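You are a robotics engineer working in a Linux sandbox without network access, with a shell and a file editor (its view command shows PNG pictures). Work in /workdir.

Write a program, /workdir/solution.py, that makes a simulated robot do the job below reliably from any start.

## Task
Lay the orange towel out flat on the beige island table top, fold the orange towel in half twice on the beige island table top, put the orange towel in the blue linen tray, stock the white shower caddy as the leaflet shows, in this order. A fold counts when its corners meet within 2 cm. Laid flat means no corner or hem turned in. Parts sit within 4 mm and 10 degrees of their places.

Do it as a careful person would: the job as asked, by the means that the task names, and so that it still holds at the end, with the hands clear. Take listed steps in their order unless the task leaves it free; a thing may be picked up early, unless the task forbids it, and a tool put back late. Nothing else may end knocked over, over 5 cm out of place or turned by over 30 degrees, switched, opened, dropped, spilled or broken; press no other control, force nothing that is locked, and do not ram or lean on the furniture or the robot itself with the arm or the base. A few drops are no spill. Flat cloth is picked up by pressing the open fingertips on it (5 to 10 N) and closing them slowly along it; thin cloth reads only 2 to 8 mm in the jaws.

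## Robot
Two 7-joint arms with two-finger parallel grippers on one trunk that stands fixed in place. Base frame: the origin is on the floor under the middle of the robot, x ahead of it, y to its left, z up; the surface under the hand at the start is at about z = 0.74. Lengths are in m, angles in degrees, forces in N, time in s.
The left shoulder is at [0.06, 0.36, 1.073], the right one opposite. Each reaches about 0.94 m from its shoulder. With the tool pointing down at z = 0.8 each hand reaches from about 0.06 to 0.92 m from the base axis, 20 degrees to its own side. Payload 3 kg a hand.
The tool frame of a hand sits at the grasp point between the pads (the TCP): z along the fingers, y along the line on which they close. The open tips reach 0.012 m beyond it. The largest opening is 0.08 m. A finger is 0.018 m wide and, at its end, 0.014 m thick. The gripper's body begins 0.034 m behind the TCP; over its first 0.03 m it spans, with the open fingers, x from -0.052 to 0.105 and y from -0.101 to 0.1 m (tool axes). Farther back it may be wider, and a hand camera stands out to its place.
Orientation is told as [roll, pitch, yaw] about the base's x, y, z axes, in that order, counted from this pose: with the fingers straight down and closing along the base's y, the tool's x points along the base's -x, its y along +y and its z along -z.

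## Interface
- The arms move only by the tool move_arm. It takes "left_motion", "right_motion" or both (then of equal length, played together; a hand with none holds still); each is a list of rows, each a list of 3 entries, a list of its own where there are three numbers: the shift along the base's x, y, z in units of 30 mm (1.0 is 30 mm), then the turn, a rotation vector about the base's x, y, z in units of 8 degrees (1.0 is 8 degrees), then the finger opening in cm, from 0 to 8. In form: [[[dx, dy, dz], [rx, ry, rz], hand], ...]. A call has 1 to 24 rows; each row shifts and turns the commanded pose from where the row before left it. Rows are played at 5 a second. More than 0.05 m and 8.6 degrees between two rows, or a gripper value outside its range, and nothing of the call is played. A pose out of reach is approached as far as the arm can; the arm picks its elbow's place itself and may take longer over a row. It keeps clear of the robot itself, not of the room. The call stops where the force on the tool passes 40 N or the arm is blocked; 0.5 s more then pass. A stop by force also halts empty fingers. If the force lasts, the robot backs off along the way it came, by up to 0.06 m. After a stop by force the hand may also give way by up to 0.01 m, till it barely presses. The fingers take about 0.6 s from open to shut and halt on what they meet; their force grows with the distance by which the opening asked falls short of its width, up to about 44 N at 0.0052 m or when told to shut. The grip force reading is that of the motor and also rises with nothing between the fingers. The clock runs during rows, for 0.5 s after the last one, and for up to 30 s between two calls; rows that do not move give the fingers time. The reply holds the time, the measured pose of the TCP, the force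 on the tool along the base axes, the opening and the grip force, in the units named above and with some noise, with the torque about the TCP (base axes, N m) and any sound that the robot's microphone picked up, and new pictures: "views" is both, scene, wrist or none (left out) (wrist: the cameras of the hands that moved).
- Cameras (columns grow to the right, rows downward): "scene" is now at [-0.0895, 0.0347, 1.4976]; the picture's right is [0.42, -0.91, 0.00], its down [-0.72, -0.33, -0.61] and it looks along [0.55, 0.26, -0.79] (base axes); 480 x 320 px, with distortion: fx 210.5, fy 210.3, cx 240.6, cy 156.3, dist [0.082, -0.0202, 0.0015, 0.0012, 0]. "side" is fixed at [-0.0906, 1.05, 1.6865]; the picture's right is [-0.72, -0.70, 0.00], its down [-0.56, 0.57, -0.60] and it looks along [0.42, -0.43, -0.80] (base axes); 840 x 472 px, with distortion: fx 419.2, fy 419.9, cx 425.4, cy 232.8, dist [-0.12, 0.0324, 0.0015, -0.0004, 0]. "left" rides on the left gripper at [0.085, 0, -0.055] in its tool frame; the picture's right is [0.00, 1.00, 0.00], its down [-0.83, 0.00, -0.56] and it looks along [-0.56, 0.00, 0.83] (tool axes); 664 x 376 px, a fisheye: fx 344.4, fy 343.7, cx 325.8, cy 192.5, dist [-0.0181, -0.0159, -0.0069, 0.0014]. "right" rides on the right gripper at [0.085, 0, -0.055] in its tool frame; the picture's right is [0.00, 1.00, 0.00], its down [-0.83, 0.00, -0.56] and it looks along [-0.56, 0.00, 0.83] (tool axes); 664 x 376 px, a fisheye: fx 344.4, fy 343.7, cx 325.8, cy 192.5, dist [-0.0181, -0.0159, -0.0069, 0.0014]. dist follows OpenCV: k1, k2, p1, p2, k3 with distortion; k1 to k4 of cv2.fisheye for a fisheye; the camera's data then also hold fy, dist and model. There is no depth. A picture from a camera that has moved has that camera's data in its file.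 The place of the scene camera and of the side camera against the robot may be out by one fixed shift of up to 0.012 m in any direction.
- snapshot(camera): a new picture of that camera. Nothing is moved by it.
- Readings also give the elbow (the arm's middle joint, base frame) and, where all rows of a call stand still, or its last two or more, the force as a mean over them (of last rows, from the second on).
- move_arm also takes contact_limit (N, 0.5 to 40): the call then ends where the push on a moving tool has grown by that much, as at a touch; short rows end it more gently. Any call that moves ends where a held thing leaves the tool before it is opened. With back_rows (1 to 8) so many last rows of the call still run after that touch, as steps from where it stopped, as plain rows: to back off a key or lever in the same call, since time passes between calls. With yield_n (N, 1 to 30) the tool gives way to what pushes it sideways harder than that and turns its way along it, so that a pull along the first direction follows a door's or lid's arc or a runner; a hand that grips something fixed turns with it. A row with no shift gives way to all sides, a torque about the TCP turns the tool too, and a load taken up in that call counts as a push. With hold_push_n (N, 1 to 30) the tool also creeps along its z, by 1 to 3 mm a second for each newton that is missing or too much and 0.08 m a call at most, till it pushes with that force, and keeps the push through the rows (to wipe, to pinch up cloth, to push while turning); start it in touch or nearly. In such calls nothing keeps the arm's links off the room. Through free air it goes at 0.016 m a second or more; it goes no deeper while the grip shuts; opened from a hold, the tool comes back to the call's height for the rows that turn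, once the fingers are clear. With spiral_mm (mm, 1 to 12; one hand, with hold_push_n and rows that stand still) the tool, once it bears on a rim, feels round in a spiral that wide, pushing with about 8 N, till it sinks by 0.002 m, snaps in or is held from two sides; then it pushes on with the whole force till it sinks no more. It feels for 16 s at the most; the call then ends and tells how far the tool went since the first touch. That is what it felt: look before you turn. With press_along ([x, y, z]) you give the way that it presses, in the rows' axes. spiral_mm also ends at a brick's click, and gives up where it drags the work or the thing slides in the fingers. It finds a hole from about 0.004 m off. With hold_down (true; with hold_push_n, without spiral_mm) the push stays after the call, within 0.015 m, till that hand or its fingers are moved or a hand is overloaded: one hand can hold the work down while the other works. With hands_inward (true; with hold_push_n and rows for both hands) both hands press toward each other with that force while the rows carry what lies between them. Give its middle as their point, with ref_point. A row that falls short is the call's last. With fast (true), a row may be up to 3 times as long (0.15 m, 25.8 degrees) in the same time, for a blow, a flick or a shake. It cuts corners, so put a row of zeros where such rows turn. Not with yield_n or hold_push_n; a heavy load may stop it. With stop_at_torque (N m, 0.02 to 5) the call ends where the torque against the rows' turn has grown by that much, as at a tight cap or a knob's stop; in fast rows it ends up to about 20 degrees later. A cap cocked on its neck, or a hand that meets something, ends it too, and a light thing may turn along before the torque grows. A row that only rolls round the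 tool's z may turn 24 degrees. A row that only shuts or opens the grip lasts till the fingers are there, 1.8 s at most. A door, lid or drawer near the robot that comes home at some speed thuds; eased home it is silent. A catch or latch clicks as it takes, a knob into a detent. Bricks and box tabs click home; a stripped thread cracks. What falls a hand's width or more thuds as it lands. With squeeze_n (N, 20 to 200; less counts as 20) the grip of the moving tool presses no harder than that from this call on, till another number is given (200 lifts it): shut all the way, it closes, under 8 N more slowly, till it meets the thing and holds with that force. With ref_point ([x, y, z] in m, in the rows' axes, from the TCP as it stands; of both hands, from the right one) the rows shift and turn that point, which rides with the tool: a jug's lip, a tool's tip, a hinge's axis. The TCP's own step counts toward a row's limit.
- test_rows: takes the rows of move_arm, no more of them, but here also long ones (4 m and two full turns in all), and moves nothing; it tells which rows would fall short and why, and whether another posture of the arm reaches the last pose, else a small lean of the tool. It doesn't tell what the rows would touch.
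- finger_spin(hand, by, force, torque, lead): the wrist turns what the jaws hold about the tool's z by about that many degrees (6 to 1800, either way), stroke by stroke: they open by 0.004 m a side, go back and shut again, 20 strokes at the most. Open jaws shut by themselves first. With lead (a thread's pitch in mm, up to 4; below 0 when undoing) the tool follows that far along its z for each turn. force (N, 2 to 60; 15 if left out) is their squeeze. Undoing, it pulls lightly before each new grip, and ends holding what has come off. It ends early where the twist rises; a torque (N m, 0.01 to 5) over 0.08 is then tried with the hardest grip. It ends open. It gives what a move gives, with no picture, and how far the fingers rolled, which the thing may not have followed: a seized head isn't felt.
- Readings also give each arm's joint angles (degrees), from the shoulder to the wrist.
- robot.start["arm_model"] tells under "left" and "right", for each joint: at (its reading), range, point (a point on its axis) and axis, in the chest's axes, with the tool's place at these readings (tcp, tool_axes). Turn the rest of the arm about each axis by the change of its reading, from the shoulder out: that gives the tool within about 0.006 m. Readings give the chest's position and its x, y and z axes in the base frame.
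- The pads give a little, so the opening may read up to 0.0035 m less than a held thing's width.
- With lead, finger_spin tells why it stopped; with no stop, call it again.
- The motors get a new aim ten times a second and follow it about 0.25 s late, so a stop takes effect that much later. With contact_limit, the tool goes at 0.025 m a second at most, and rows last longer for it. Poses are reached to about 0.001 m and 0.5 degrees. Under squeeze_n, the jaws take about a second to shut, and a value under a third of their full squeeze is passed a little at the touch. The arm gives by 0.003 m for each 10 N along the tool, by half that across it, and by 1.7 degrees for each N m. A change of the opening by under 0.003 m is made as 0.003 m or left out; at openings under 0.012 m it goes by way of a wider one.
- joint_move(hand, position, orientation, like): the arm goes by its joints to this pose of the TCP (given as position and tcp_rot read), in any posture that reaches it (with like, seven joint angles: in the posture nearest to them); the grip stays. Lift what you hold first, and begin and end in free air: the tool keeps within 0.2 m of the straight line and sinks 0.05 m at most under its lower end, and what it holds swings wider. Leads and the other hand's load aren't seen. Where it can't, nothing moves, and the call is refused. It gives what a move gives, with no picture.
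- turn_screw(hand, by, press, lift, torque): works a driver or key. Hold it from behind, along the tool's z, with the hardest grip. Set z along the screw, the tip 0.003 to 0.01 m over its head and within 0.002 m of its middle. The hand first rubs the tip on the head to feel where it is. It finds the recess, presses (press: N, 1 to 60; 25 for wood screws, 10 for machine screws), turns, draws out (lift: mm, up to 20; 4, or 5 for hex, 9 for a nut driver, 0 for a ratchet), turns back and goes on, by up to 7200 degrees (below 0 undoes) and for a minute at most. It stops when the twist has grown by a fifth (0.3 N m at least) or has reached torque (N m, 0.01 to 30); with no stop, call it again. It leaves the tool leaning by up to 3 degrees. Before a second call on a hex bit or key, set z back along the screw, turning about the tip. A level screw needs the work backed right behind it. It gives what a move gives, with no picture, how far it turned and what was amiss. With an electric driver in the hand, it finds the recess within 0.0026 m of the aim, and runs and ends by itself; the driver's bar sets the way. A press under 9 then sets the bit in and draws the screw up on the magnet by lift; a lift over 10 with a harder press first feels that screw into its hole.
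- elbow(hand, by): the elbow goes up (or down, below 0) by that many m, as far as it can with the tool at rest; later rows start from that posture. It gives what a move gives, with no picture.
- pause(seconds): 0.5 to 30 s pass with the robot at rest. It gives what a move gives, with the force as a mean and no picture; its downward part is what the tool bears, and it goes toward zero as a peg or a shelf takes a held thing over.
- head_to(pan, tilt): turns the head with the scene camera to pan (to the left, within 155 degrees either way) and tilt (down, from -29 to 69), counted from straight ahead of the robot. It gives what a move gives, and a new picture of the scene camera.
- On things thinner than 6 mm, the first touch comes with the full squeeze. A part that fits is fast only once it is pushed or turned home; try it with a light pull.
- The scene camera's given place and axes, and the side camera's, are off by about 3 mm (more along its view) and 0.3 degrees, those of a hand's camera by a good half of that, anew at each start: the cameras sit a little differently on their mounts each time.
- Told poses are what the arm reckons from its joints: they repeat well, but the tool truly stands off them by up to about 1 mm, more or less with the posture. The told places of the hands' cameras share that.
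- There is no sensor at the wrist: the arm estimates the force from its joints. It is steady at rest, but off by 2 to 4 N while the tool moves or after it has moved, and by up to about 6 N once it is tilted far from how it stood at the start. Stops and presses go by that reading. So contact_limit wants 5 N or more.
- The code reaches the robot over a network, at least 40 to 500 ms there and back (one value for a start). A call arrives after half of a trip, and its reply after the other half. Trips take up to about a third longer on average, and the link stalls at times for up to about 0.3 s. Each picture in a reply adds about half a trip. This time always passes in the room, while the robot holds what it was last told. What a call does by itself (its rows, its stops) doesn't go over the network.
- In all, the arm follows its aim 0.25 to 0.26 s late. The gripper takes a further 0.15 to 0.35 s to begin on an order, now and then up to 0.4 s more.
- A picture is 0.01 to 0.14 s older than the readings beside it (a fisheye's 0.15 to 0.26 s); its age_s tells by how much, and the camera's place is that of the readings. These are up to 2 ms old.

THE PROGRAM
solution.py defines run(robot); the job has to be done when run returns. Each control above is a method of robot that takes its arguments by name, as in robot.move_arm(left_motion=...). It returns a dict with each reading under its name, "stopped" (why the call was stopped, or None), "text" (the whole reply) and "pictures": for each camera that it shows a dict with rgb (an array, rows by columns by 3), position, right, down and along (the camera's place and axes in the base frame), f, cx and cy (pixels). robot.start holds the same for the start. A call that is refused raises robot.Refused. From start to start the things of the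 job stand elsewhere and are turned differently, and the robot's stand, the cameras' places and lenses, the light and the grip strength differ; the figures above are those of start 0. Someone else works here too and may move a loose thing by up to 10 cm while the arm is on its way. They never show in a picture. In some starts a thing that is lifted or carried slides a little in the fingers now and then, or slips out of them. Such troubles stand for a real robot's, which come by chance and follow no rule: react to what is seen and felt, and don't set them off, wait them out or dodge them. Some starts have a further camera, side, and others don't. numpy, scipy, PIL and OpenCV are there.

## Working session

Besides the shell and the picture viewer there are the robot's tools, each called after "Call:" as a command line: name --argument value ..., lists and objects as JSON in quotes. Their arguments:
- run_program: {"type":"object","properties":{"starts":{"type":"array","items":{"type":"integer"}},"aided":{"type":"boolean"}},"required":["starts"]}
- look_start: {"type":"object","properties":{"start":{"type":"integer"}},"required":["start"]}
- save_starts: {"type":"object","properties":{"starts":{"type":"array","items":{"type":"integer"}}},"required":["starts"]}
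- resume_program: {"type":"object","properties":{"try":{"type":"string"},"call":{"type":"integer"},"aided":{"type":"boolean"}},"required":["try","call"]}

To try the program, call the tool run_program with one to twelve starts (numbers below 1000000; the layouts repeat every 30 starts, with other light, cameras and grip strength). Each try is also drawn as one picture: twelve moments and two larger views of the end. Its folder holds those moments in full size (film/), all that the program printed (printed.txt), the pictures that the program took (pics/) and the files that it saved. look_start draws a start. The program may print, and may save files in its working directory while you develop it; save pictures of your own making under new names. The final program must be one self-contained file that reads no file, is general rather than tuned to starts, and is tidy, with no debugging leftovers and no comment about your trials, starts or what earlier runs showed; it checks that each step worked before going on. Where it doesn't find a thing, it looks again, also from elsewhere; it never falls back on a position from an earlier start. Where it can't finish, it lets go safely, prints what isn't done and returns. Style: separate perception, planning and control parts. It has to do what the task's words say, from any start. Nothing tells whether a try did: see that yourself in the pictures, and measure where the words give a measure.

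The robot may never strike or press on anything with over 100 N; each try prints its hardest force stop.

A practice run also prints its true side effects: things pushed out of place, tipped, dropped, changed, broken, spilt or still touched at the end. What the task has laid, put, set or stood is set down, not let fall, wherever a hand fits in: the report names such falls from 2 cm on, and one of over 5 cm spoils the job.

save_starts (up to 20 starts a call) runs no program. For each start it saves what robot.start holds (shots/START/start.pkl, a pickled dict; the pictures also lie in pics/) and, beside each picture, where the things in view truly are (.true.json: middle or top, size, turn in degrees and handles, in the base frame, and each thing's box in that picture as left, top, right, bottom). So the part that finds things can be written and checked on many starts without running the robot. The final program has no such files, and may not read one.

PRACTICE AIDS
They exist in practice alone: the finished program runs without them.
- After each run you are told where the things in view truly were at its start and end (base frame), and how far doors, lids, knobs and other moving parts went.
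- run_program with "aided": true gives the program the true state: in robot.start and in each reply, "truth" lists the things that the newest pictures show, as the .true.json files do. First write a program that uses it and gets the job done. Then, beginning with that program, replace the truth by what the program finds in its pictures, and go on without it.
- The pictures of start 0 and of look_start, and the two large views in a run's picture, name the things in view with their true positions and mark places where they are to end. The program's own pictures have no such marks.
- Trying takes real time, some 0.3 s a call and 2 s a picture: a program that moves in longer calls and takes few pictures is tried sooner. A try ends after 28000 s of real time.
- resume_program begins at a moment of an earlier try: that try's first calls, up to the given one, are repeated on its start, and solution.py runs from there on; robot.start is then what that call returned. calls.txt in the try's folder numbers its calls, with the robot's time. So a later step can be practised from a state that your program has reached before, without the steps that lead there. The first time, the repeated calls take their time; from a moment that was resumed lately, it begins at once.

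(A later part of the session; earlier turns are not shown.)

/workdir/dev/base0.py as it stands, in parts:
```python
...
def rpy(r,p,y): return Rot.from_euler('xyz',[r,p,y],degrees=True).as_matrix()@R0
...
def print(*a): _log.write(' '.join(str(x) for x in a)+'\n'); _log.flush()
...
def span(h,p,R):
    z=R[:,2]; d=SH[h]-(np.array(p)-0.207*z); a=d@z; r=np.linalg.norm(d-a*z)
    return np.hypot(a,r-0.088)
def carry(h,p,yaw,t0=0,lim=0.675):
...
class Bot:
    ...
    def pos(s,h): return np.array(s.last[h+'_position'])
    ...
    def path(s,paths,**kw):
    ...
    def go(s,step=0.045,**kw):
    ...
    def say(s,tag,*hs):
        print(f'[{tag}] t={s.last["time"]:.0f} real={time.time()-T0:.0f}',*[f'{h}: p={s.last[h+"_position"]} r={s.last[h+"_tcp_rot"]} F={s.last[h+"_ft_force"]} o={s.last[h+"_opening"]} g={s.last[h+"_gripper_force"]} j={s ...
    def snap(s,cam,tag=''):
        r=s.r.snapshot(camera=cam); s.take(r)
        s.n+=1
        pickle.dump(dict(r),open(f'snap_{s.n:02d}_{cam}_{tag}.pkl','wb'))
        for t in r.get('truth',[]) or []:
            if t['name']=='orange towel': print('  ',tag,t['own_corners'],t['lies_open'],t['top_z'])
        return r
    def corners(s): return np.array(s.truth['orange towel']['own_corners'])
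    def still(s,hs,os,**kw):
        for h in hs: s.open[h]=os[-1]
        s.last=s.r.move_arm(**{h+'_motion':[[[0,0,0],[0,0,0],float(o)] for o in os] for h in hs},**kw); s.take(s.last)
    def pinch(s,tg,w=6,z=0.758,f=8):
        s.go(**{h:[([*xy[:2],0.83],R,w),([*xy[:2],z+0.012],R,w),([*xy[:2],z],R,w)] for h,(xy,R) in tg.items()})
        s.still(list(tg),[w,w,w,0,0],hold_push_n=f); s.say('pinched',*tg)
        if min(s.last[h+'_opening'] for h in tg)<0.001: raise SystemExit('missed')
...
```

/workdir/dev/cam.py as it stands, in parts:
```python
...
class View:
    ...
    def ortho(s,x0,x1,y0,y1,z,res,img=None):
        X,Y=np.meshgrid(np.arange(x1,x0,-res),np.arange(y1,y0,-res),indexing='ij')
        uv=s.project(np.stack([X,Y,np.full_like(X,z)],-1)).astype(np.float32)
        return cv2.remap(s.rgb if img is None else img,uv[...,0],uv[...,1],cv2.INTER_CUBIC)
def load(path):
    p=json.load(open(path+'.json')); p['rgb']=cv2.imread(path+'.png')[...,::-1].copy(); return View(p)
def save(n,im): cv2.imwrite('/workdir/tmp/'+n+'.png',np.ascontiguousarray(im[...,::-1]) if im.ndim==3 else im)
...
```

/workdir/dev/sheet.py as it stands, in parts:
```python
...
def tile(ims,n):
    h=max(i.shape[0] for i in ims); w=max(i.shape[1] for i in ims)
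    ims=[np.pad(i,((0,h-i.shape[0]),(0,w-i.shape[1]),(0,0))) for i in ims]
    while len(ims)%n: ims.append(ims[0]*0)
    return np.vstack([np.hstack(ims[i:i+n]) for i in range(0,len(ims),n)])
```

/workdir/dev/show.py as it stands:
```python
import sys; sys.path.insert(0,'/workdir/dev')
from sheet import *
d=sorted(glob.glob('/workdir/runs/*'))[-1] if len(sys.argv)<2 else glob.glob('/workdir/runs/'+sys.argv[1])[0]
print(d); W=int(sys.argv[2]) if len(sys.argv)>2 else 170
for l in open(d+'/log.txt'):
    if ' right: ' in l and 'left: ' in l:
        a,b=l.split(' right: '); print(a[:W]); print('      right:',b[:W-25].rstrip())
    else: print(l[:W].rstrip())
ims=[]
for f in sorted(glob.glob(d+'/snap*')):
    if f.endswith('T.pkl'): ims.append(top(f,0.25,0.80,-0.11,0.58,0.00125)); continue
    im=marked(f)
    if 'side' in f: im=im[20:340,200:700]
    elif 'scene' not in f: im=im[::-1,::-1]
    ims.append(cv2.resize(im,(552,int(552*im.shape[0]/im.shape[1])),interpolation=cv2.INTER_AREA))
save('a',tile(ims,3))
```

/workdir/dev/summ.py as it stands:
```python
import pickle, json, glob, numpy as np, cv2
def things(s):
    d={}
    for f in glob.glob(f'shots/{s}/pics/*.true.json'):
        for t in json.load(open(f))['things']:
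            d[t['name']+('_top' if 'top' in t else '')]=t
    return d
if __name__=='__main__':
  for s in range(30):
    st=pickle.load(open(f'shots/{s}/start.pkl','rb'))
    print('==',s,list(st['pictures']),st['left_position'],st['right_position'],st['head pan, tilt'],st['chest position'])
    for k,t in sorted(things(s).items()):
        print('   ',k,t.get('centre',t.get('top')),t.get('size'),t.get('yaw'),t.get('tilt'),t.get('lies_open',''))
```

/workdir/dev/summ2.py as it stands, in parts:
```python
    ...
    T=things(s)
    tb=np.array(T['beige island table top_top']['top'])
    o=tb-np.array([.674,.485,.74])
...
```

View /workdir/tmp/a.png

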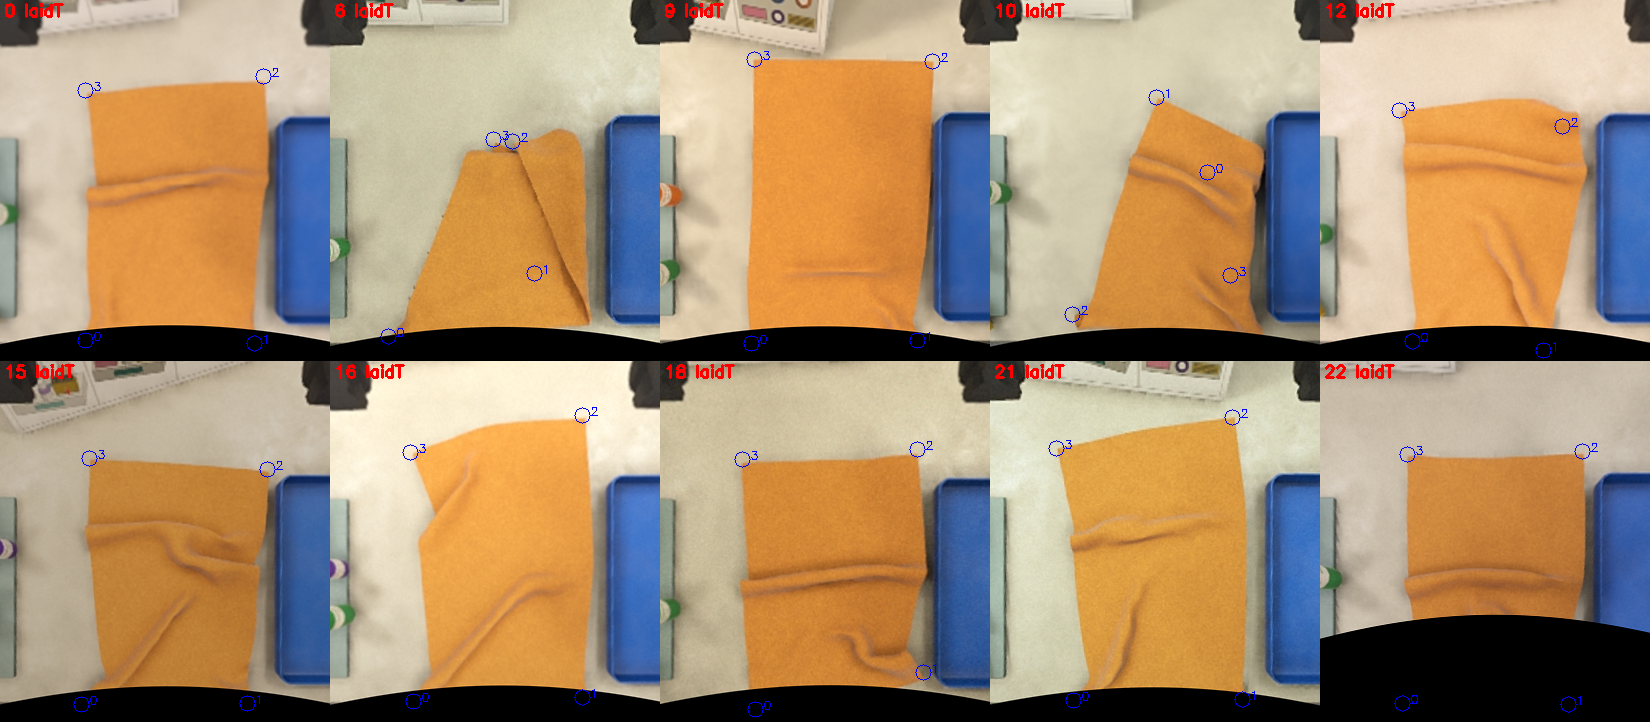

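```bash
cd /workdir; python - <<'E'
import sys; sys.path.insert(0,'dev')
from summ import things
from sheet import *
ims=[]
for s in range(30):
    t=things(s); tb=t['beige island table top_top']['top']; o=np.array(tb[:2])-[0.674,0.485]
    l=t.get('caddy leaflet')
    if l: print(s,np.round(np.array(l['centre'][:2])-o,3),l['size'],l['yaw'],l['tilt'],end=' | ')
    v=load(f'shots/{s}/pics/000_side'); im=v.ortho(0.62+o[0],1.06+o[0],0.0+o[1],0.9+o[1],0.74,0.0033)
    im=np.ascontiguousarray(im)
    r=lambda x,y:(int((0.9-y)/0.0033),int((1.06-x)/0.0033))
    cv2.rectangle(im,r(0.77,0.45),r(0.5,0.15),(255,0,0),1); cv2.putText(im,str(s),(2,14),0,0.5,(255,0,0),2); ims.append(im)
save('a',tile(ims,6))
E
```

```text
(no output)
```

View /workdir/tmp/a.png

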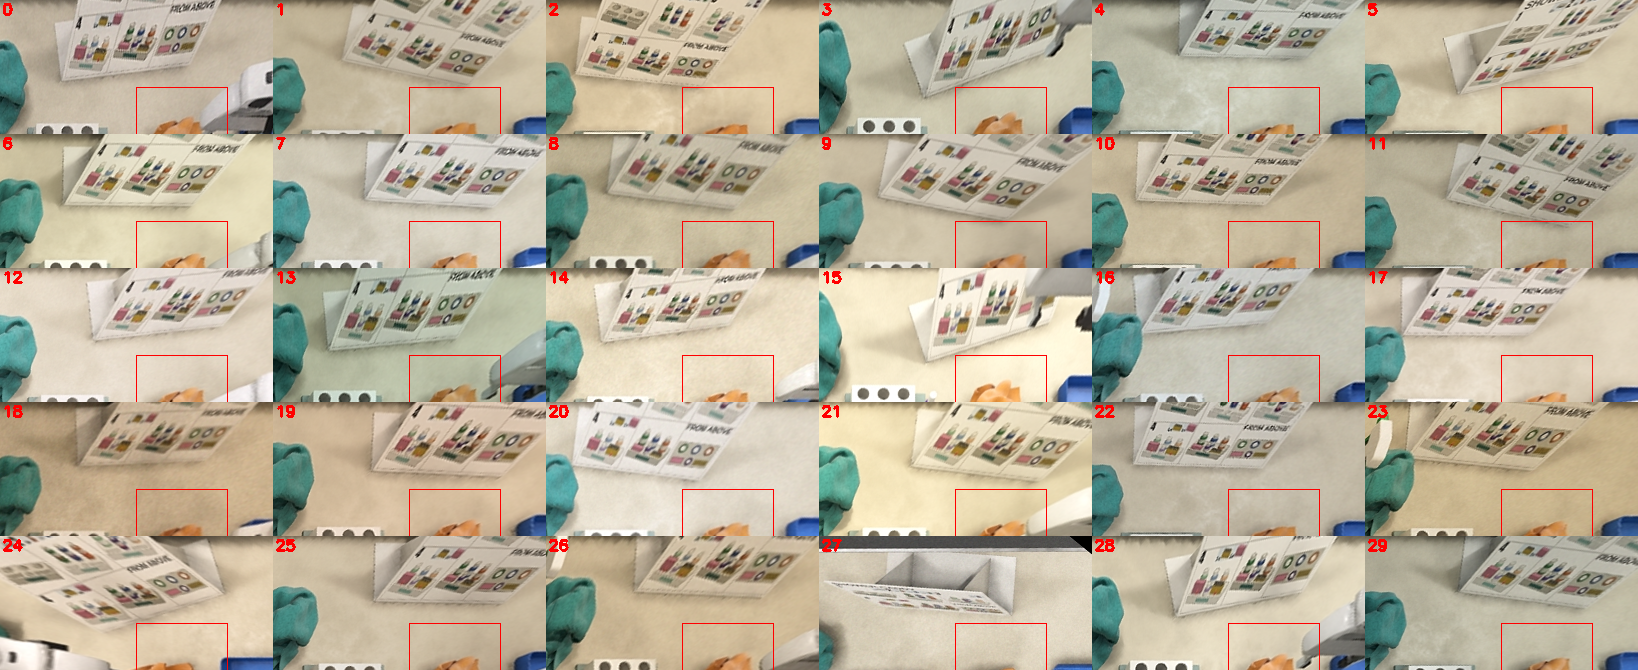

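```bash
cd /workdir; cat > dev/lib1.py <<'E'
import os
def unit(v): v=np.array(v,float); return v/np.linalg.norm(v)
def ang(d): return np.degrees(np.arctan2(d[1],d[0]))
L,Rr='left','right'
def pinchpose(h,xy,yaw):
    best=None
    for dy in (0,-15,15,-30,30,-45,45):
        for t in (0,-5,5,-10,10,-15,15,20,25,30,40):
            R=rpy(0,t,yaw+dy); sp=span(h,[*xy,0.755],R)
            c=abs(dy)/30+abs(t)/15+max(0,sp-0.70)*300+max(0,0.235-sp)*300
            if best is None or c<best[0]: best=(c,R)
    return best[1]
def yawof(R): return ang(-R[:2,0])
class X(Bot):
    o=np.zeros(3)
    def T(s,x,y,z): return np.array([x,y,z])+s.o
    def both(s,P,**kw): return s.go(left=[p[0] for p in P],right=[p[1] for p in P],**kw)
    def rows(s,P,**kw): return s.path({L:[p[0] for p in P],Rr:[p[1] for p in P]},**kw)
    def look(s,tag,x=0.53,z=1.19):
        s.go(left=[carry(L,s.T(0.48,0.30,1.0),0)+(8,),(s.T(x,0.30,z),rpy(0,18,0),8)],right=[carry(Rr,s.T(0.42,0.05,0.95),45)+(8,),(s.T(0.4,-0.05,1.0),rpy(0,0,45),8)])
        s.snap(L,tag+'T')
    def release(s,hs,w=5):
        s.still(hs,[w]); s.go(**{h:[(s.pos(h)+[0,0,0.04],None,w),(s.pos(h)+[0.03,0,0.12],None,w)] for h in hs})
E
cat > dev/e7.py <<'E'
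def run(robot):
    b=X(robot); print('off [0 0]')
    for name,xh,fw,dn,fast in [('a',0.68,0.048,0.045,False),('b',0.66,0.06,0.08,True),('c',0.70,0.035,0.06,True)]:
        if 'orange towel' not in b.truth: b.snap(L,'s')
        c=b.corners(); near=np.argsort(c[:,0])[:2]; kr,kl=near[np.argsort(c[near,1])]
        pl=c[kl,:2]+0.032*unit([1,-1]); pr=c[kr,:2]+0.032*unit([1,1])
        b.pinch({L:(pl,pinchpose(L,pl,-45)),Rr:(pr,pinchpose(Rr,pr,45))},w=5.5)
        gap=np.linalg.norm(pl-pr); print('gap',gap)
        def pair(x,z,g,t=0,y=0.305): return carry(L,b.T(x,y+g/2,z),-45,t,0.70),carry(Rr,b.T(x,y-g/2,z),45,t,0.70)
        x0=xh-3*fw
        b.both([pair(0.38,0.9,gap-0.02),pair(x0,1.1,gap-0.02,25),pair(x0,1.245,gap-0.02,45)],step=0.04)
        b.both([pair(x0,1.245,0.30,45)],contact_limit=5); b.say('taut',L,Rr)
        g=np.linalg.norm(b.pos(L)-b.pos(Rr))-0.004; print('g',g); b.snap('side',name+'hang')
        top=pair(xh,1.245,g,45)
        def at(x,z): 
            p=pair(x,z,g); return ((p[0][0],top[0][1]),(p[1][0],top[1][1]))
        b.both([at(x0,1.245)]); b.still([L,Rr],[0]*4)
        P=[at(x0+fw*i,1.245) for i in (1,2,3)]+[at(xh,1.245-dn*i) for i in range(1,int(round(0.135/dn))+1)]
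        b.rows(P,fast=fast); b.snap('side',name+'touch')
        b.both([pair(0.56,0.96,g,20),pair(0.40,0.81,g),pair(0.335,0.775,g),pair(0.312,0.760,g)],step=0.04)
        b.say('laid',L,Rr); b.release([L,Rr]); b.look(name)
E
cat dev/base0.py dev/lib1.py dev/e7.py | grep -v "^def unit\|^def ang" > /dev/null; cat dev/base0.py dev/lib1.py dev/e7.py > solution.py
```

```text
(no output)
```

Call:
resume_program --try "runs/009_start9" --call 30 --aided true

```text
start 9: the program ran to its end; ended at 184 s after 42 calls; force stops 0; side effects: none; picture: runs/010_start9/film.png
truly, at the start (base frame, m): orange towel middle [0.525, 0.354, 0.763], its own corners [[0.516, 0.32, 0.742], [0.643, 0.255, 0.752], [0.636, 0.3, 0.773], [0.398, 0.368, 0.743]], 24% lying open; beige island table top top [0.674, 0.485, 0.74], turned -90.0 degrees; blue linen tray top [0.49, 0.015, 0.744], turned -90.0 degrees; green shampoo bottle middle [0.402, 0.56, 0.797], turned -127.0 degrees; blue shower gel bottle middle [0.458, 0.748, 0.797], turned -146.0 degrees; orange lotion bottle middle [0.524, 0.557, 0.797], turned 98.0 degrees; purple deodorant bottle middle [0.43, 0.685, 0.787], turned 18.0 degrees; pink soap bar middle [0.367, 0.8, 0.773], turned -93.0 degrees; yellow nail brush middle [0.379, 0.633, 0.773], turned -162.0 degrees; blue linen tray middle [0.49, 0.015, 0.757], turned -90.0 degrees; shower stock board middle [0.475, 0.685, 0.745], turned -90.0 degrees; white shower caddy middle [0.561, 0.7, 0.767], turned -90.0 degrees
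truly, at the end (base frame, m): orange towel middle [0.513, 0.298, 0.743], its own corners [[0.287, 0.444, 0.743], [0.281, 0.16, 0.753], [0.737, 0.146, 0.743], [0.746, 0.443, 0.743]], 95% lying open; beige island table top top [0.674, 0.485, 0.74], turned -90.0 degrees; blue linen tray top [0.49, 0.015, 0.744], turned -90.0 degrees; green shampoo bottle middle [0.402, 0.56, 0.797], turned -127.0 degrees; blue shower gel bottle middle [0.458, 0.748, 0.797], turned -146.0 degrees; orange lotion bottle middle [0.524, 0.557, 0.797], turned 98.0 degrees; purple deodorant bottle middle [0.43, 0.685, 0.787], turned 18.0 degrees; pink soap bar middle [0.367, 0.8, 0.773], turned -93.0 degrees; yellow nail brush middle [0.379, 0.633, 0.773], turned -162.0 degrees; blue linen tray middle [0.49, 0.015, 0.757], turned -90.0 degrees
```

```bash
cd /workdir; python dev/show.py '010*' 130 | grep -v "^stopped\|^short"
```

```text
/workdir/runs/010_start9
off [0 0]
[pinched] t=89 real=272 left: p=[0.3008, 0.4045, 0.7578] r=[0.4, 24.8, -44.9] F=[-3.2, -1.0, 9.5] o=0.0046 g=37.2 j=[22.4, 13.7, -
      right: p=[0.3116, 0.1778, 0.7552] r=[-0.2, -0.4, 44.8] F=[0.7, 0.4, 7.8] o=0.0066 g=7.8 j=[53.0, 39.2, 11.0, 114
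gap 0.22692371032179331
[taut] t=96 real=309 left: p=[0.536, 0.429, 1.243] r=[38.8, -24.8, -54.5] F=[0.3, -2.2, 0.6] o=0.0042 g=36.7 j=[14.0, -37.8, -20.6
      right: p=[0.5347, 0.1812, 1.2423] r=[3.7, -44.6, 43.5] F=[-0.6, 2.6, -3.1] o=0.0063 g=5.3 j=[33.6, 7.5, 15.8, 10
g 0.24380439866959583
   ahang [[0.544, 0.436, 1.224], [0.523, 0.163, 1.245], [0.495, 0.163, 0.81], [0.534, 0.428, 0.803]] 0.06 1.258
   atouch [[0.688, 0.434, 1.092], [0.666, 0.167, 1.114], [0.776, 0.143, 0.745], [0.732, 0.425, 0.747]] 0.19 1.125
[laid] t=106 real=362 left: p=[0.3107, 0.4265, 0.7604] r=[-13.1, 7.5, -45.8] F=[2.2, -3.6, 2.3] o=0.0042 g=37.3 j=[18.2, 13.4, -24
      right: p=[0.3115, 0.1834, 0.7605] r=[0.3, -0.1, 45.1] F=[3.6, 3.2, 0.0] o=0.0063 g=5.6 j=[52.7, 39.1, 11.7, 114.
   aT [[0.288, 0.44, 0.743], [0.285, 0.161, 0.763], [0.745, 0.144, 0.745], [0.695, 0.426, 0.743]] 0.94 0.763
[pinched] t=124 real=407 left: p=[0.3106, 0.4164, 0.758] r=[0.0, 19.6, -45.4] F=[0.6, -5.8, 7.0] o=0.0049 g=24.6 j=[15.7, 13.5, -2
      right: p=[0.3084, 0.1864, 0.7556] r=[0.1, -0.6, 44.9] F=[0.6, 4.4, 8.2] o=0.0042 g=36.5 j=[51.5, 40.2, 13.1, 113
gap 0.233764416946348
[taut] t=130 real=439 left: p=[0.4805, 0.4226, 1.2429] r=[38.4, -24.8, -53.5] F=[0.1, -3.6, 0.0] o=0.0049 g=23.7 j=[8.8, -48.6, -1
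      right: p=[0.4789, 0.1866, 1.2393] r=[7.3, -44.0, 42.0] F=[0.0, 2.2, -1.9] o=0.0042 g=37.1 j=[32.9, 1.9, 19.8, 10
g 0.23203287906560813
   bhang [[0.466, 0.44, 1.228], [0.458, 0.167, 1.227], [0.496, 0.172, 0.812], [0.48, 0.453, 0.835]] 0.09 1.258
   btouch [[0.647, 0.439, 1.07], [0.637, 0.172, 1.072], [0.721, 0.162, 0.743], [0.753, 0.454, 0.744]] 0.22 1.102
[laid] t=140 real=487 left: p=[0.3131, 0.42, 0.7591] r=[-13.0, 7.8, -46.1] F=[-1.1, -4.0, 12.5] o=0.0046 g=23.2 j=[15.3, 13.2, -21
      right: p=[0.313, 0.1889, 0.7573] r=[-0.4, 0.1, 44.9] F=[1.9, 2.1, -0.9] o=0.0038 g=37.6 j=[51.1, 40.5, 13.5, 112
   bT [[0.288, 0.443, 0.748], [0.282, 0.162, 0.752], [0.702, 0.153, 0.743], [0.709, 0.45, 0.743]] 0.93 0.756
[pinched] t=159 real=549 left: p=[0.3106, 0.4191, 0.7577] r=[-0.1, 19.9, -45.3] F=[-2.1, -8.6, 6.8] o=0.007 g=6.5 j=[12.2, 13.5, -
      right: p=[0.3058, 0.1881, 0.7552] r=[0.0, -0.7, 45.3] F=[1.9, 5.2, 8.0] o=0.0046 g=37.1 j=[49.7, 40.6, 15.2, 113
gap 0.23582150727675852
[taut] t=165 real=578 left: p=[0.5955, 0.4241, 1.2434] r=[37.8, -26.0, -53.9] F=[-0.3, -1.8, 0.8] o=0.0066 g=4.9 j=[11.1, -25.6, -
      right: p=[0.5942, 0.1863, 1.2404] r=[0.8, -44.3, 44.4] F=[0.7, 2.2, -1.3] o=0.0042 g=36.9 j=[28.4, 16.5, 19.6, 9
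g 0.23382247580916315
   chang [[0.581, 0.44, 1.224], [0.573, 0.174, 1.227], [0.575, 0.167, 0.818], [0.612, 0.447, 0.825]] 0.07 1.254
   ctouch [[0.686, 0.438, 1.105], [0.678, 0.175, 1.112], [0.737, 0.155, 0.743], [0.739, 0.438, 0.753]] 0.16 1.14
[laid] t=175 real=630 left: p=[0.3122, 0.4214, 0.7604] r=[-13.2, 7.3, -45.8] F=[-0.6, -0.3, 0.8] o=0.0066 g=4.0 j=[8.2, 12.1, -16.
      right: p=[0.3124, 0.1885, 0.7597] r=[-0.2, 0.3, 44.9] F=[0.2, 3.7, 0.5] o=0.0042 g=36.5 j=[50.5, 40.3, 14.1, 112
   cT [[0.287, 0.444, 0.743], [0.281, 0.16, 0.753], [0.737, 0.146, 0.743], [0.746, 0.443, 0.743]] 0.95 0.756
```

View /workdir/tmp/a.png

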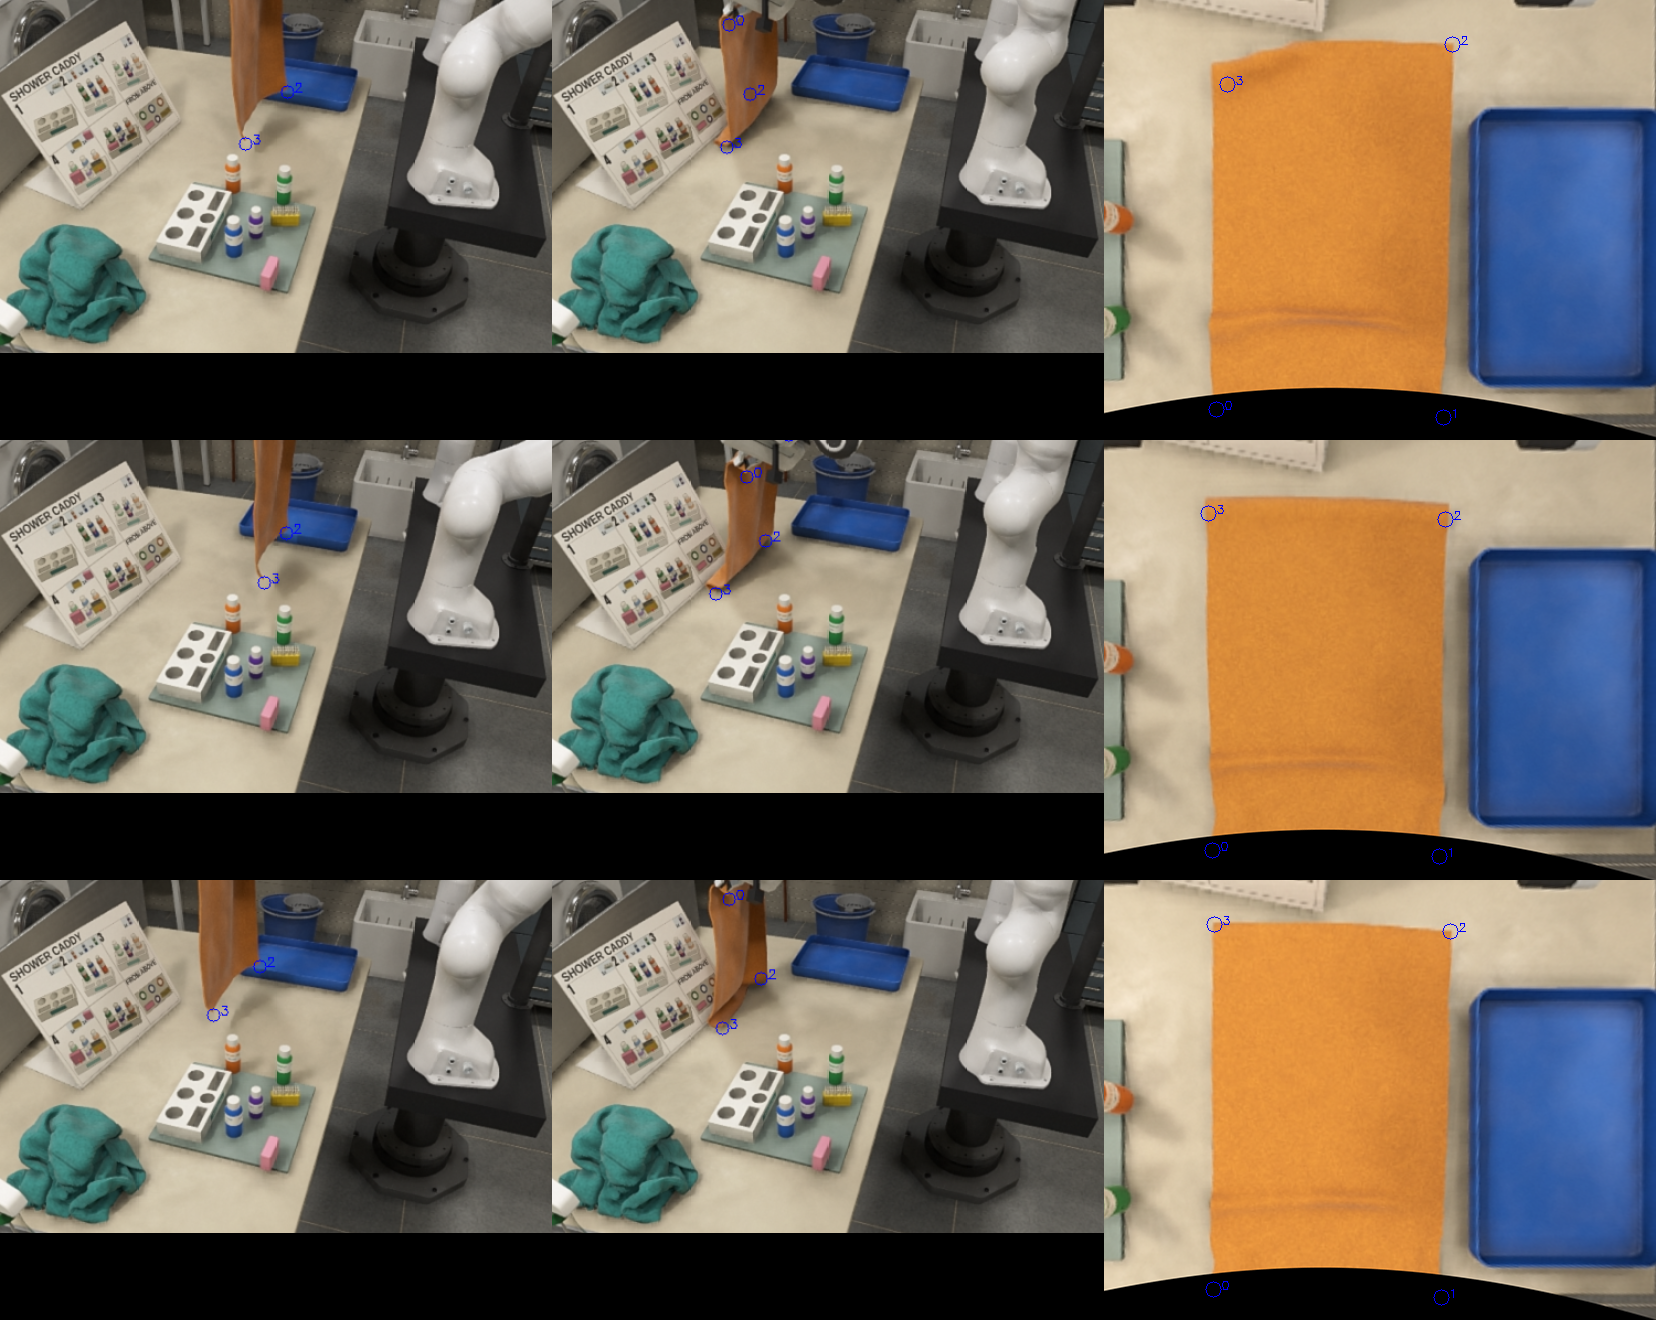

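```bash
cd /workdir; cat > dev/e8.py <<'E'
def run(robot):
    b=X(robot); print('off [0 0]')
    b.snap(L,'s')
    R=rpy(0,0,0)
    b.go(left=[([0.62,0.30,0.9],R,8),([0.64,0.295,0.77],R,8),([0.64,0.295,0.759],R,8)])
    b.still([L],[8]*2,hold_push_n=4); b.say('pressed',L)
    p=b.pos(L); b.path({L:[(p+[0.007*i,0,0],R) for i in range(1,6)]},hold_push_n=4); b.say('slid',L)
    b.go(left=(b.pos(L)+[0,0,0.08],R)); b.look('slid')
    c=b.corners(); ir=np.argsort(c[:,1])[:2]; il=np.argsort(c[:,1])[2:]
    pr=c[ir,:2].mean(0)+[0,0.025]; pl=c[il,:2].mean(0)-[0,0.025]
    b.pinch({L:(pl,pinchpose(L,pl,-90)),Rr:(pr,pinchpose(Rr,pr,90))},w=5.5); print(b.last['text'][:600])
    def pair(cx,cy,z,a,g): 
        d=np.array([np.cos(np.radians(a)),np.sin(np.radians(a)),0])*g/2; p=b.T(cx,cy,z)
        return carry(L,p+d,a-180,0,0.70),carry(Rr,p-d,a,0,0.70)
    g=np.linalg.norm(pl-pr); m=(pl+pr)/2
    b.both([pair(*m,0.85,90,g),pair(*m,1.02,90,g)],step=0.03); b.say('up',L,Rr); b.snap('side','up')
    b.both([pair(0.48,0.32,1.02,45,g),pair(0.445,0.38,1.02,0,g)],step=0.03); b.still([L,Rr],[0]*4); b.say('turned',L,Rr); b.snap('side','turned')
    b.both([pair(0.445,0.38,1.0,0,g),pair(0.445,0.30,0.90,0,g),pair(0.445,0.21,0.80,0,g),pair(0.445,0.175,0.772,0,g),pair(0.445,0.16,0.765,0,g)],step=0.03)
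    b.say('laid',L,Rr); b.snap('side','laid'); b.release([L,Rr],4); b.look('f1',0.5,1.12)
E
cat dev/base0.py dev/lib1.py dev/e8.py > solution.py
```

```text
(no output)
```

Call:
resume_program --try "runs/010_start9" --call 72 --aided true

```text
start 9: the program ran to its end; ended at 230 s after 21 calls; force stops 0; side effects: none; picture: runs/011_start9/film.png
truly, at the start (base frame, m): orange towel middle [0.525, 0.354, 0.763], its own corners [[0.516, 0.32, 0.742], [0.643, 0.255, 0.752], [0.636, 0.3, 0.773], [0.398, 0.368, 0.743]], 24% lying open; beige island table top top [0.674, 0.485, 0.74], turned -90.0 degrees; blue linen tray top [0.49, 0.015, 0.744], turned -90.0 degrees; green shampoo bottle middle [0.402, 0.56, 0.797], turned -127.0 degrees; blue shower gel bottle middle [0.458, 0.748, 0.797], turned -146.0 degrees; orange lotion bottle middle [0.524, 0.557, 0.797], turned 98.0 degrees; purple deodorant bottle middle [0.43, 0.685, 0.787], turned 18.0 degrees; pink soap bar middle [0.367, 0.8, 0.773], turned -93.0 degrees; yellow nail brush middle [0.379, 0.633, 0.773], turned -162.0 degrees; blue linen tray middle [0.49, 0.015, 0.757], turned -90.0 degrees; shower stock board middle [0.475, 0.685, 0.745], turned -90.0 degrees; white shower caddy middle [0.561, 0.7, 0.767], turned -90.0 degrees
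truly, at the end (base frame, m): orange towel middle [0.446, 0.264, 0.746], its own corners [[0.595, 0.381, 0.749], [0.298, 0.382, 0.755], [0.297, 0.371, 0.743], [0.595, 0.369, 0.744]], 50% lying open; beige island table top top [0.674, 0.485, 0.74], turned -90.0 degrees; blue linen tray top [0.491, 0.008, 0.744], turned -90.0 degrees; green shampoo bottle middle [0.402, 0.56, 0.797], turned -127.0 degrees; blue shower gel bottle middle [0.458, 0.748, 0.797], turned -146.0 degrees; orange lotion bottle middle [0.524, 0.557, 0.797], turned 98.0 degrees; purple deodorant bottle middle [0.43, 0.685, 0.787], turned 18.0 degrees; pink soap bar middle [0.367, 0.8, 0.773], turned -93.0 degrees; yellow nail brush middle [0.379, 0.633, 0.773], turned -162.0 degrees; blue linen tray middle [0.491, 0.008, 0.757], turned -90.0 degrees
```

```bash
cd /workdir; tail -2 runs/010_start9/calls.txt; ls runs | tail -1; python dev/show.py '011*' 190 | grep -v "^stopped"
```

```text
71 183.4 s move_arm
72 183.8 s snapshot
011_start9
/workdir/runs/011_start9
off [0 0]
   s [[0.287, 0.444, 0.743], [0.281, 0.16, 0.753], [0.737, 0.146, 0.743], [0.746, 0.443, 0.743]] 0.95 0.756
[pressed] t=189 real=366 left: p=[0.6404, 0.2947, 0.7578] r=[-0.3, 0.2, 0.0] F=[-0.1, 1.0, 2.8] o=0.0801 g=0.0 j=[13.0, 37.3, -6.0, 117.3, 9.0, 26.0, 0.1]
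[slid] t=191 real=375 left: p=[0.6748, 0.2944, 0.7569] r=[0.0, -0.2, 0.0] F=[-1.9, 0.1, 2.3] o=0.0801 g=0.1 j=[12.6, 41.2, -6.3, 109.5, 8.4, 29.5, 0.5]
   slidT [[0.305, 0.445, 0.743], [0.3, 0.155, 0.751], [0.77, 0.149, 0.743], [0.774, 0.441, 0.743]] 0.97 0.754
[pinched] t=205 real=422 left: p=[0.5414, 0.4184, 0.7561] r=[0.5, 0.0, -90.2] F=[0.1, -1.8, 8.1] o=0.0038 g=37.0 j=[1.9, 28.1, -6.7, 137.6, 13.0, 14.2, -106.8]
      right: p=[0.5363, 0.178, 0.7558] r=[-0.4, -0.4, 90.2] F=[2.9, 2.6, 7.0] o=0.0042 g=37.0 j=[35.8, 56.7, 16.0, 81.3, -19.3, 44.1, -31.5]
time: 204.7
left_position: [0.5414, 0.4184, 0.7561]
left_tcp_rot: [0.5, 0.0, -90.2]
left_ft_force: [0.1, -1.8, 8.1]
left_mean force: [-0.68, -1.12, 7.4]
left_wrist_torque: [0.25, -0.09, -0.13]
left_opening: 0.0038
left_gripper_force: 37.0
left_joint angles: [1.9, 28.1, -6.7, 137.6, 13.0, 14.2, -106.8]
left_elbow: [0.281, 0.3621, 1.3131]
right_position: [0.5363, 0.178, 0.7558]
right_tcp_rot: [-0.4, -0.4, 90.2]
right_ft_force: [2.9, 2.6, 7.0]
right_mean force: [2.41, 1.59, 6.38]
right_wrist_torque: [-0.22, 0.21, -0.04]
right_opening: 0.0042
right_gripper_force: 37.0
right_joint angles: [35.8, 56
short right 0.007 [0.5363 0.1758 1.0133] [32.9, 35.5, 21.1, 78.2, -13.1, 69.4, -34.5]
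[up] t=208 real=441 left: p=[0.5351, 0.4182, 1.0167] r=[-0.4, 0.2, -89.7] F=[0.2, -2.3, -0.6] o=0.0038 g=36.8 j=[6.5, -8.0, -13.2, 136.0, -2.7, 52.2, -94.6]
      right: p=[0.5363, 0.1758, 1.0133] r=[0.2, 0.6, 89.7] F=[1.9, -0.2, -1.9] o=0.0042 g=36.6 j=[32.9, 35.5, 21.1, 78.2, -13.1, 69.4, -34.5]
   up [[0.524, 0.446, 0.783], [0.515, 0.153, 0.781], [0.532, 0.15, 0.779], [0.53, 0.447, 0.784]] 0.06 1.019
[turned] t=215 real=486 left: p=[0.5653, 0.3792, 1.0196] r=[0.0, 0.0, -179.9] F=[-1.8, -1.2, 0.1] o=0.0038 g=37.2 j=[90.0, -50.0, -80.4, 126.8, -52.0, 73.6, -145.2]
      right: p=[0.3237, 0.3793, 1.02] r=[3.9, -1.6, 0.2] F=[0.2, -0.1, -0.9] o=0.0038 g=36.6 j=[64.3, 48.2, 11.1, 55.1, -8.9, 73.2, 73.5]
   turned [[0.592, 0.393, 0.786], [0.298, 0.41, 0.791], [0.295, 0.385, 0.786], [0.593, 0.387, 0.788]] 0.08 1.023
[laid] t=219 real=512 left: p=[0.5657, 0.1606, 0.7658] r=[-0.2, 0.0, 179.8] F=[-1.3, 0.9, 3.7] o=0.0038 g=37.2 j=[137.1, -64.4, -116.6, 119.9, -78.1, 55.8, -112.9]
      right: p=[0.3253, 0.1613, 0.7663] r=[0.0, 0.0, -0.3] F=[0.5, 2.6, 1.2] o=0.0042 g=37.3 j=[54.1, 36.3, 8.2, 117.5, -10.8, 27.0, 70.7]
   laid [[0.595, 0.381, 0.749], [0.298, 0.382, 0.755], [0.297, 0.371, 0.743], [0.595, 0.37, 0.744]] 0.49 0.769
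short left 0.126 [0.5481 0.2321 1.0254] [125.8, -95.0, -66.8, 114.0, -73.2, 118.7, -208.7]
short right 0.096 [0.3778 0.0311 0.9544] [36.7, 2.1, 14.1, 134.9, -0.4, 43.0, 25.5]
   f1T [[0.595, 0.381, 0.749], [0.298, 0.382, 0.755], [0.297, 0.371, 0.743], [0.595, 0.369, 0.744]] 0.5 0.76
```

View /workdir/tmp/a.png

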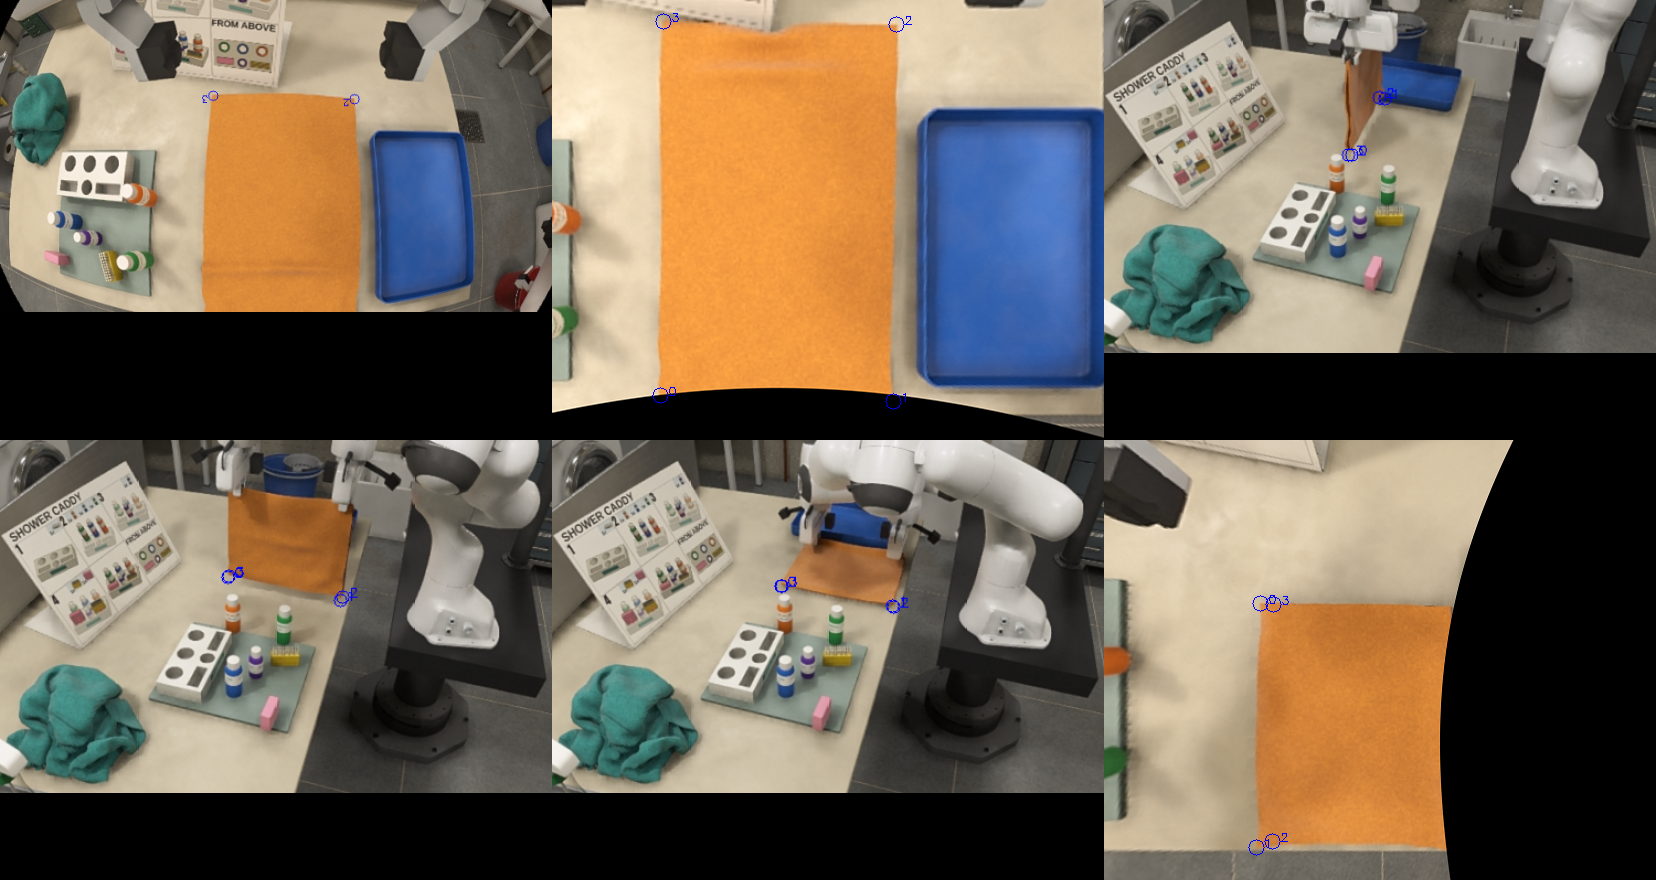

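```bash
cd /workdir; cat >> dev/lib1.py <<'E'
def home(b,h,p,yaw=0,pitch=0):
    like={L:[0,0,0,110,0,70,0],Rr:[45,10,0,110,0,60,0]}[h]
    b.last=b.r.joint_move(hand=h,position=[float(x) for x in p],orientation=[0,pitch,yaw],like=like); b.say('home',h)
def linepair(b,cx,cy,z,a,g):
    d=np.array([np.cos(np.radians(a)),np.sin(np.radians(a)),0])*g/2; p=b.T(cx,cy,z)
    return carry(L,p+d,a-180,0,0.70),carry(Rr,p-d,a,0,0.70)
E
cat > dev/e9.py <<'E'
def run(robot):
    b=X(robot); print('off [0 0]')
    home(b,L,[0.5,0.4,1.05])
    b.look('f1',0.45,1.12)
    c=b.corners(); mx=c[:,0].mean()
    pr=np.array([mx,0.147+0.025]); pl=np.array([mx,c[:,1].min()-0.025])
    b.pinch({L:(pl,pinchpose(L,pl,-90)),Rr:(pr,pinchpose(Rr,pr,90))},w=6.5,z=0.763,f=10)
    pair=lambda *a: linepair(b,*a)
    g=np.linalg.norm(pl-pr); m=(pl+pr)/2
    b.both([pair(*m,0.85,90,g),pair(*m,0.93,90,g)],step=0.03); b.say('up',L,Rr); b.snap('side','up')
    b.both([pair(0.58,0.27,0.93,90,g)],step=0.03); b.still([L,Rr],[0]*2)
    b.both([pair(0.58,0.27,0.915,90,g),pair(0.52,0.27,0.84,90,g),pair(0.46,0.27,0.785,90,g),pair(0.43,0.27,0.772,90,g)],step=0.025)
    b.say('laid',L,Rr); b.snap('side','laid'); b.release([L,Rr],4); b.look('f2',0.48,1.05)
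    pr=np.array([0.435,0.27-g/2]); pl=np.array([0.435,0.27+g/2])
    b.pinch({L:(pl,pinchpose(L,pl,-90)),Rr:(pr,pinchpose(Rr,pr,90))},w=7,z=0.772,f=10)
    b.both([pair(0.47,0.27,0.85,90,g),pair(0.5,0.27,0.95,90,g)],step=0.03); b.snap('side','up2')
    b.both([pair(0.49,0.15,0.95,135,g),pair(0.49,0.07,0.95,180,g)],step=0.03); b.say('over',L,Rr)
    b.both([pair(0.49,0.07,0.915,180,g),pair(0.49,0.02,0.85,180,g),pair(0.49,-0.03,0.795,180,g),pair(0.49,-0.045,0.78,180,g)],step=0.025)
    b.say('laid',L,Rr); b.snap('side','laid2'); b.release([L,Rr],4)
    b.go(right=([0.5,-0.2,1.0],rpy(0,0,90)),left=([0.45,0.2,1.0],rpy(0,0,0)));b.go(left=([0.47,0.05,1.05],rpy(0,20,0),8)); b.snap(L,'trayT')
E
cat dev/base0.py dev/lib1.py dev/e9.py > solution.py; tail -1 runs/011_start9/calls.txt
```

```text
93 229.8 s snapshot
```

Call:
resume_program --try "runs/011_start9" --call 93 --aided true

```text
start 9: the program ran to its end; ended at 289 s after 27 calls; force stops 0; side effects: none; picture: runs/012_start9/film.png
truly, at the start (base frame, m): orange towel middle [0.525, 0.354, 0.763], its own corners [[0.516, 0.32, 0.742], [0.643, 0.255, 0.752], [0.636, 0.3, 0.773], [0.398, 0.368, 0.743]], 24% lying open; beige island table top top [0.674, 0.485, 0.74], turned -90.0 degrees; blue linen tray top [0.49, 0.015, 0.744], turned -90.0 degrees; green shampoo bottle middle [0.402, 0.56, 0.797], turned -127.0 degrees; blue shower gel bottle middle [0.458, 0.748, 0.797], turned -146.0 degrees; orange lotion bottle middle [0.524, 0.557, 0.797], turned 98.0 degrees; purple deodorant bottle middle [0.43, 0.685, 0.787], turned 18.0 degrees; pink soap bar middle [0.367, 0.8, 0.773], turned -93.0 degrees; yellow nail brush middle [0.379, 0.633, 0.773], turned -162.0 degrees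; blue linen tray middle [0.49, 0.015, 0.757], turned -90.0 degrees; shower stock board middle [0.475, 0.685, 0.745], turned -90.0 degrees; white shower caddy middle [0.561, 0.7, 0.767], turned -90.0 degrees
truly, at the end (base frame, m): orange towel middle [0.488, 0.108, 0.772], its own corners [[0.435, 0.214, 0.743], [0.417, 0.148, 0.743], [0.445, 0.193, 0.743], [0.459, 0.21, 0.746]], 21% lying open; beige island table top top [0.674, 0.485, 0.74], turned -90.0 degrees; blue linen tray top [0.491, 0.008, 0.744], turned -90.0 degrees; green shampoo bottle middle [0.402, 0.56, 0.797], turned -127.0 degrees; blue shower gel bottle middle [0.458, 0.748, 0.797], turned -146.0 degrees; orange lotion bottle middle [0.524, 0.557, 0.797], turned 98.0 degrees; purple deodorant bottle middle [0.43, 0.685, 0.787], turned 18.0 degrees; pink soap bar middle [0.367, 0.8, 0.773], turned -93.0 degrees; yellow nail brush middle [0.379, 0.633, 0.773], turned -162.0 degrees; blue linen tray middle [0.491, 0.008, 0.757], turned -90.0 degrees
```

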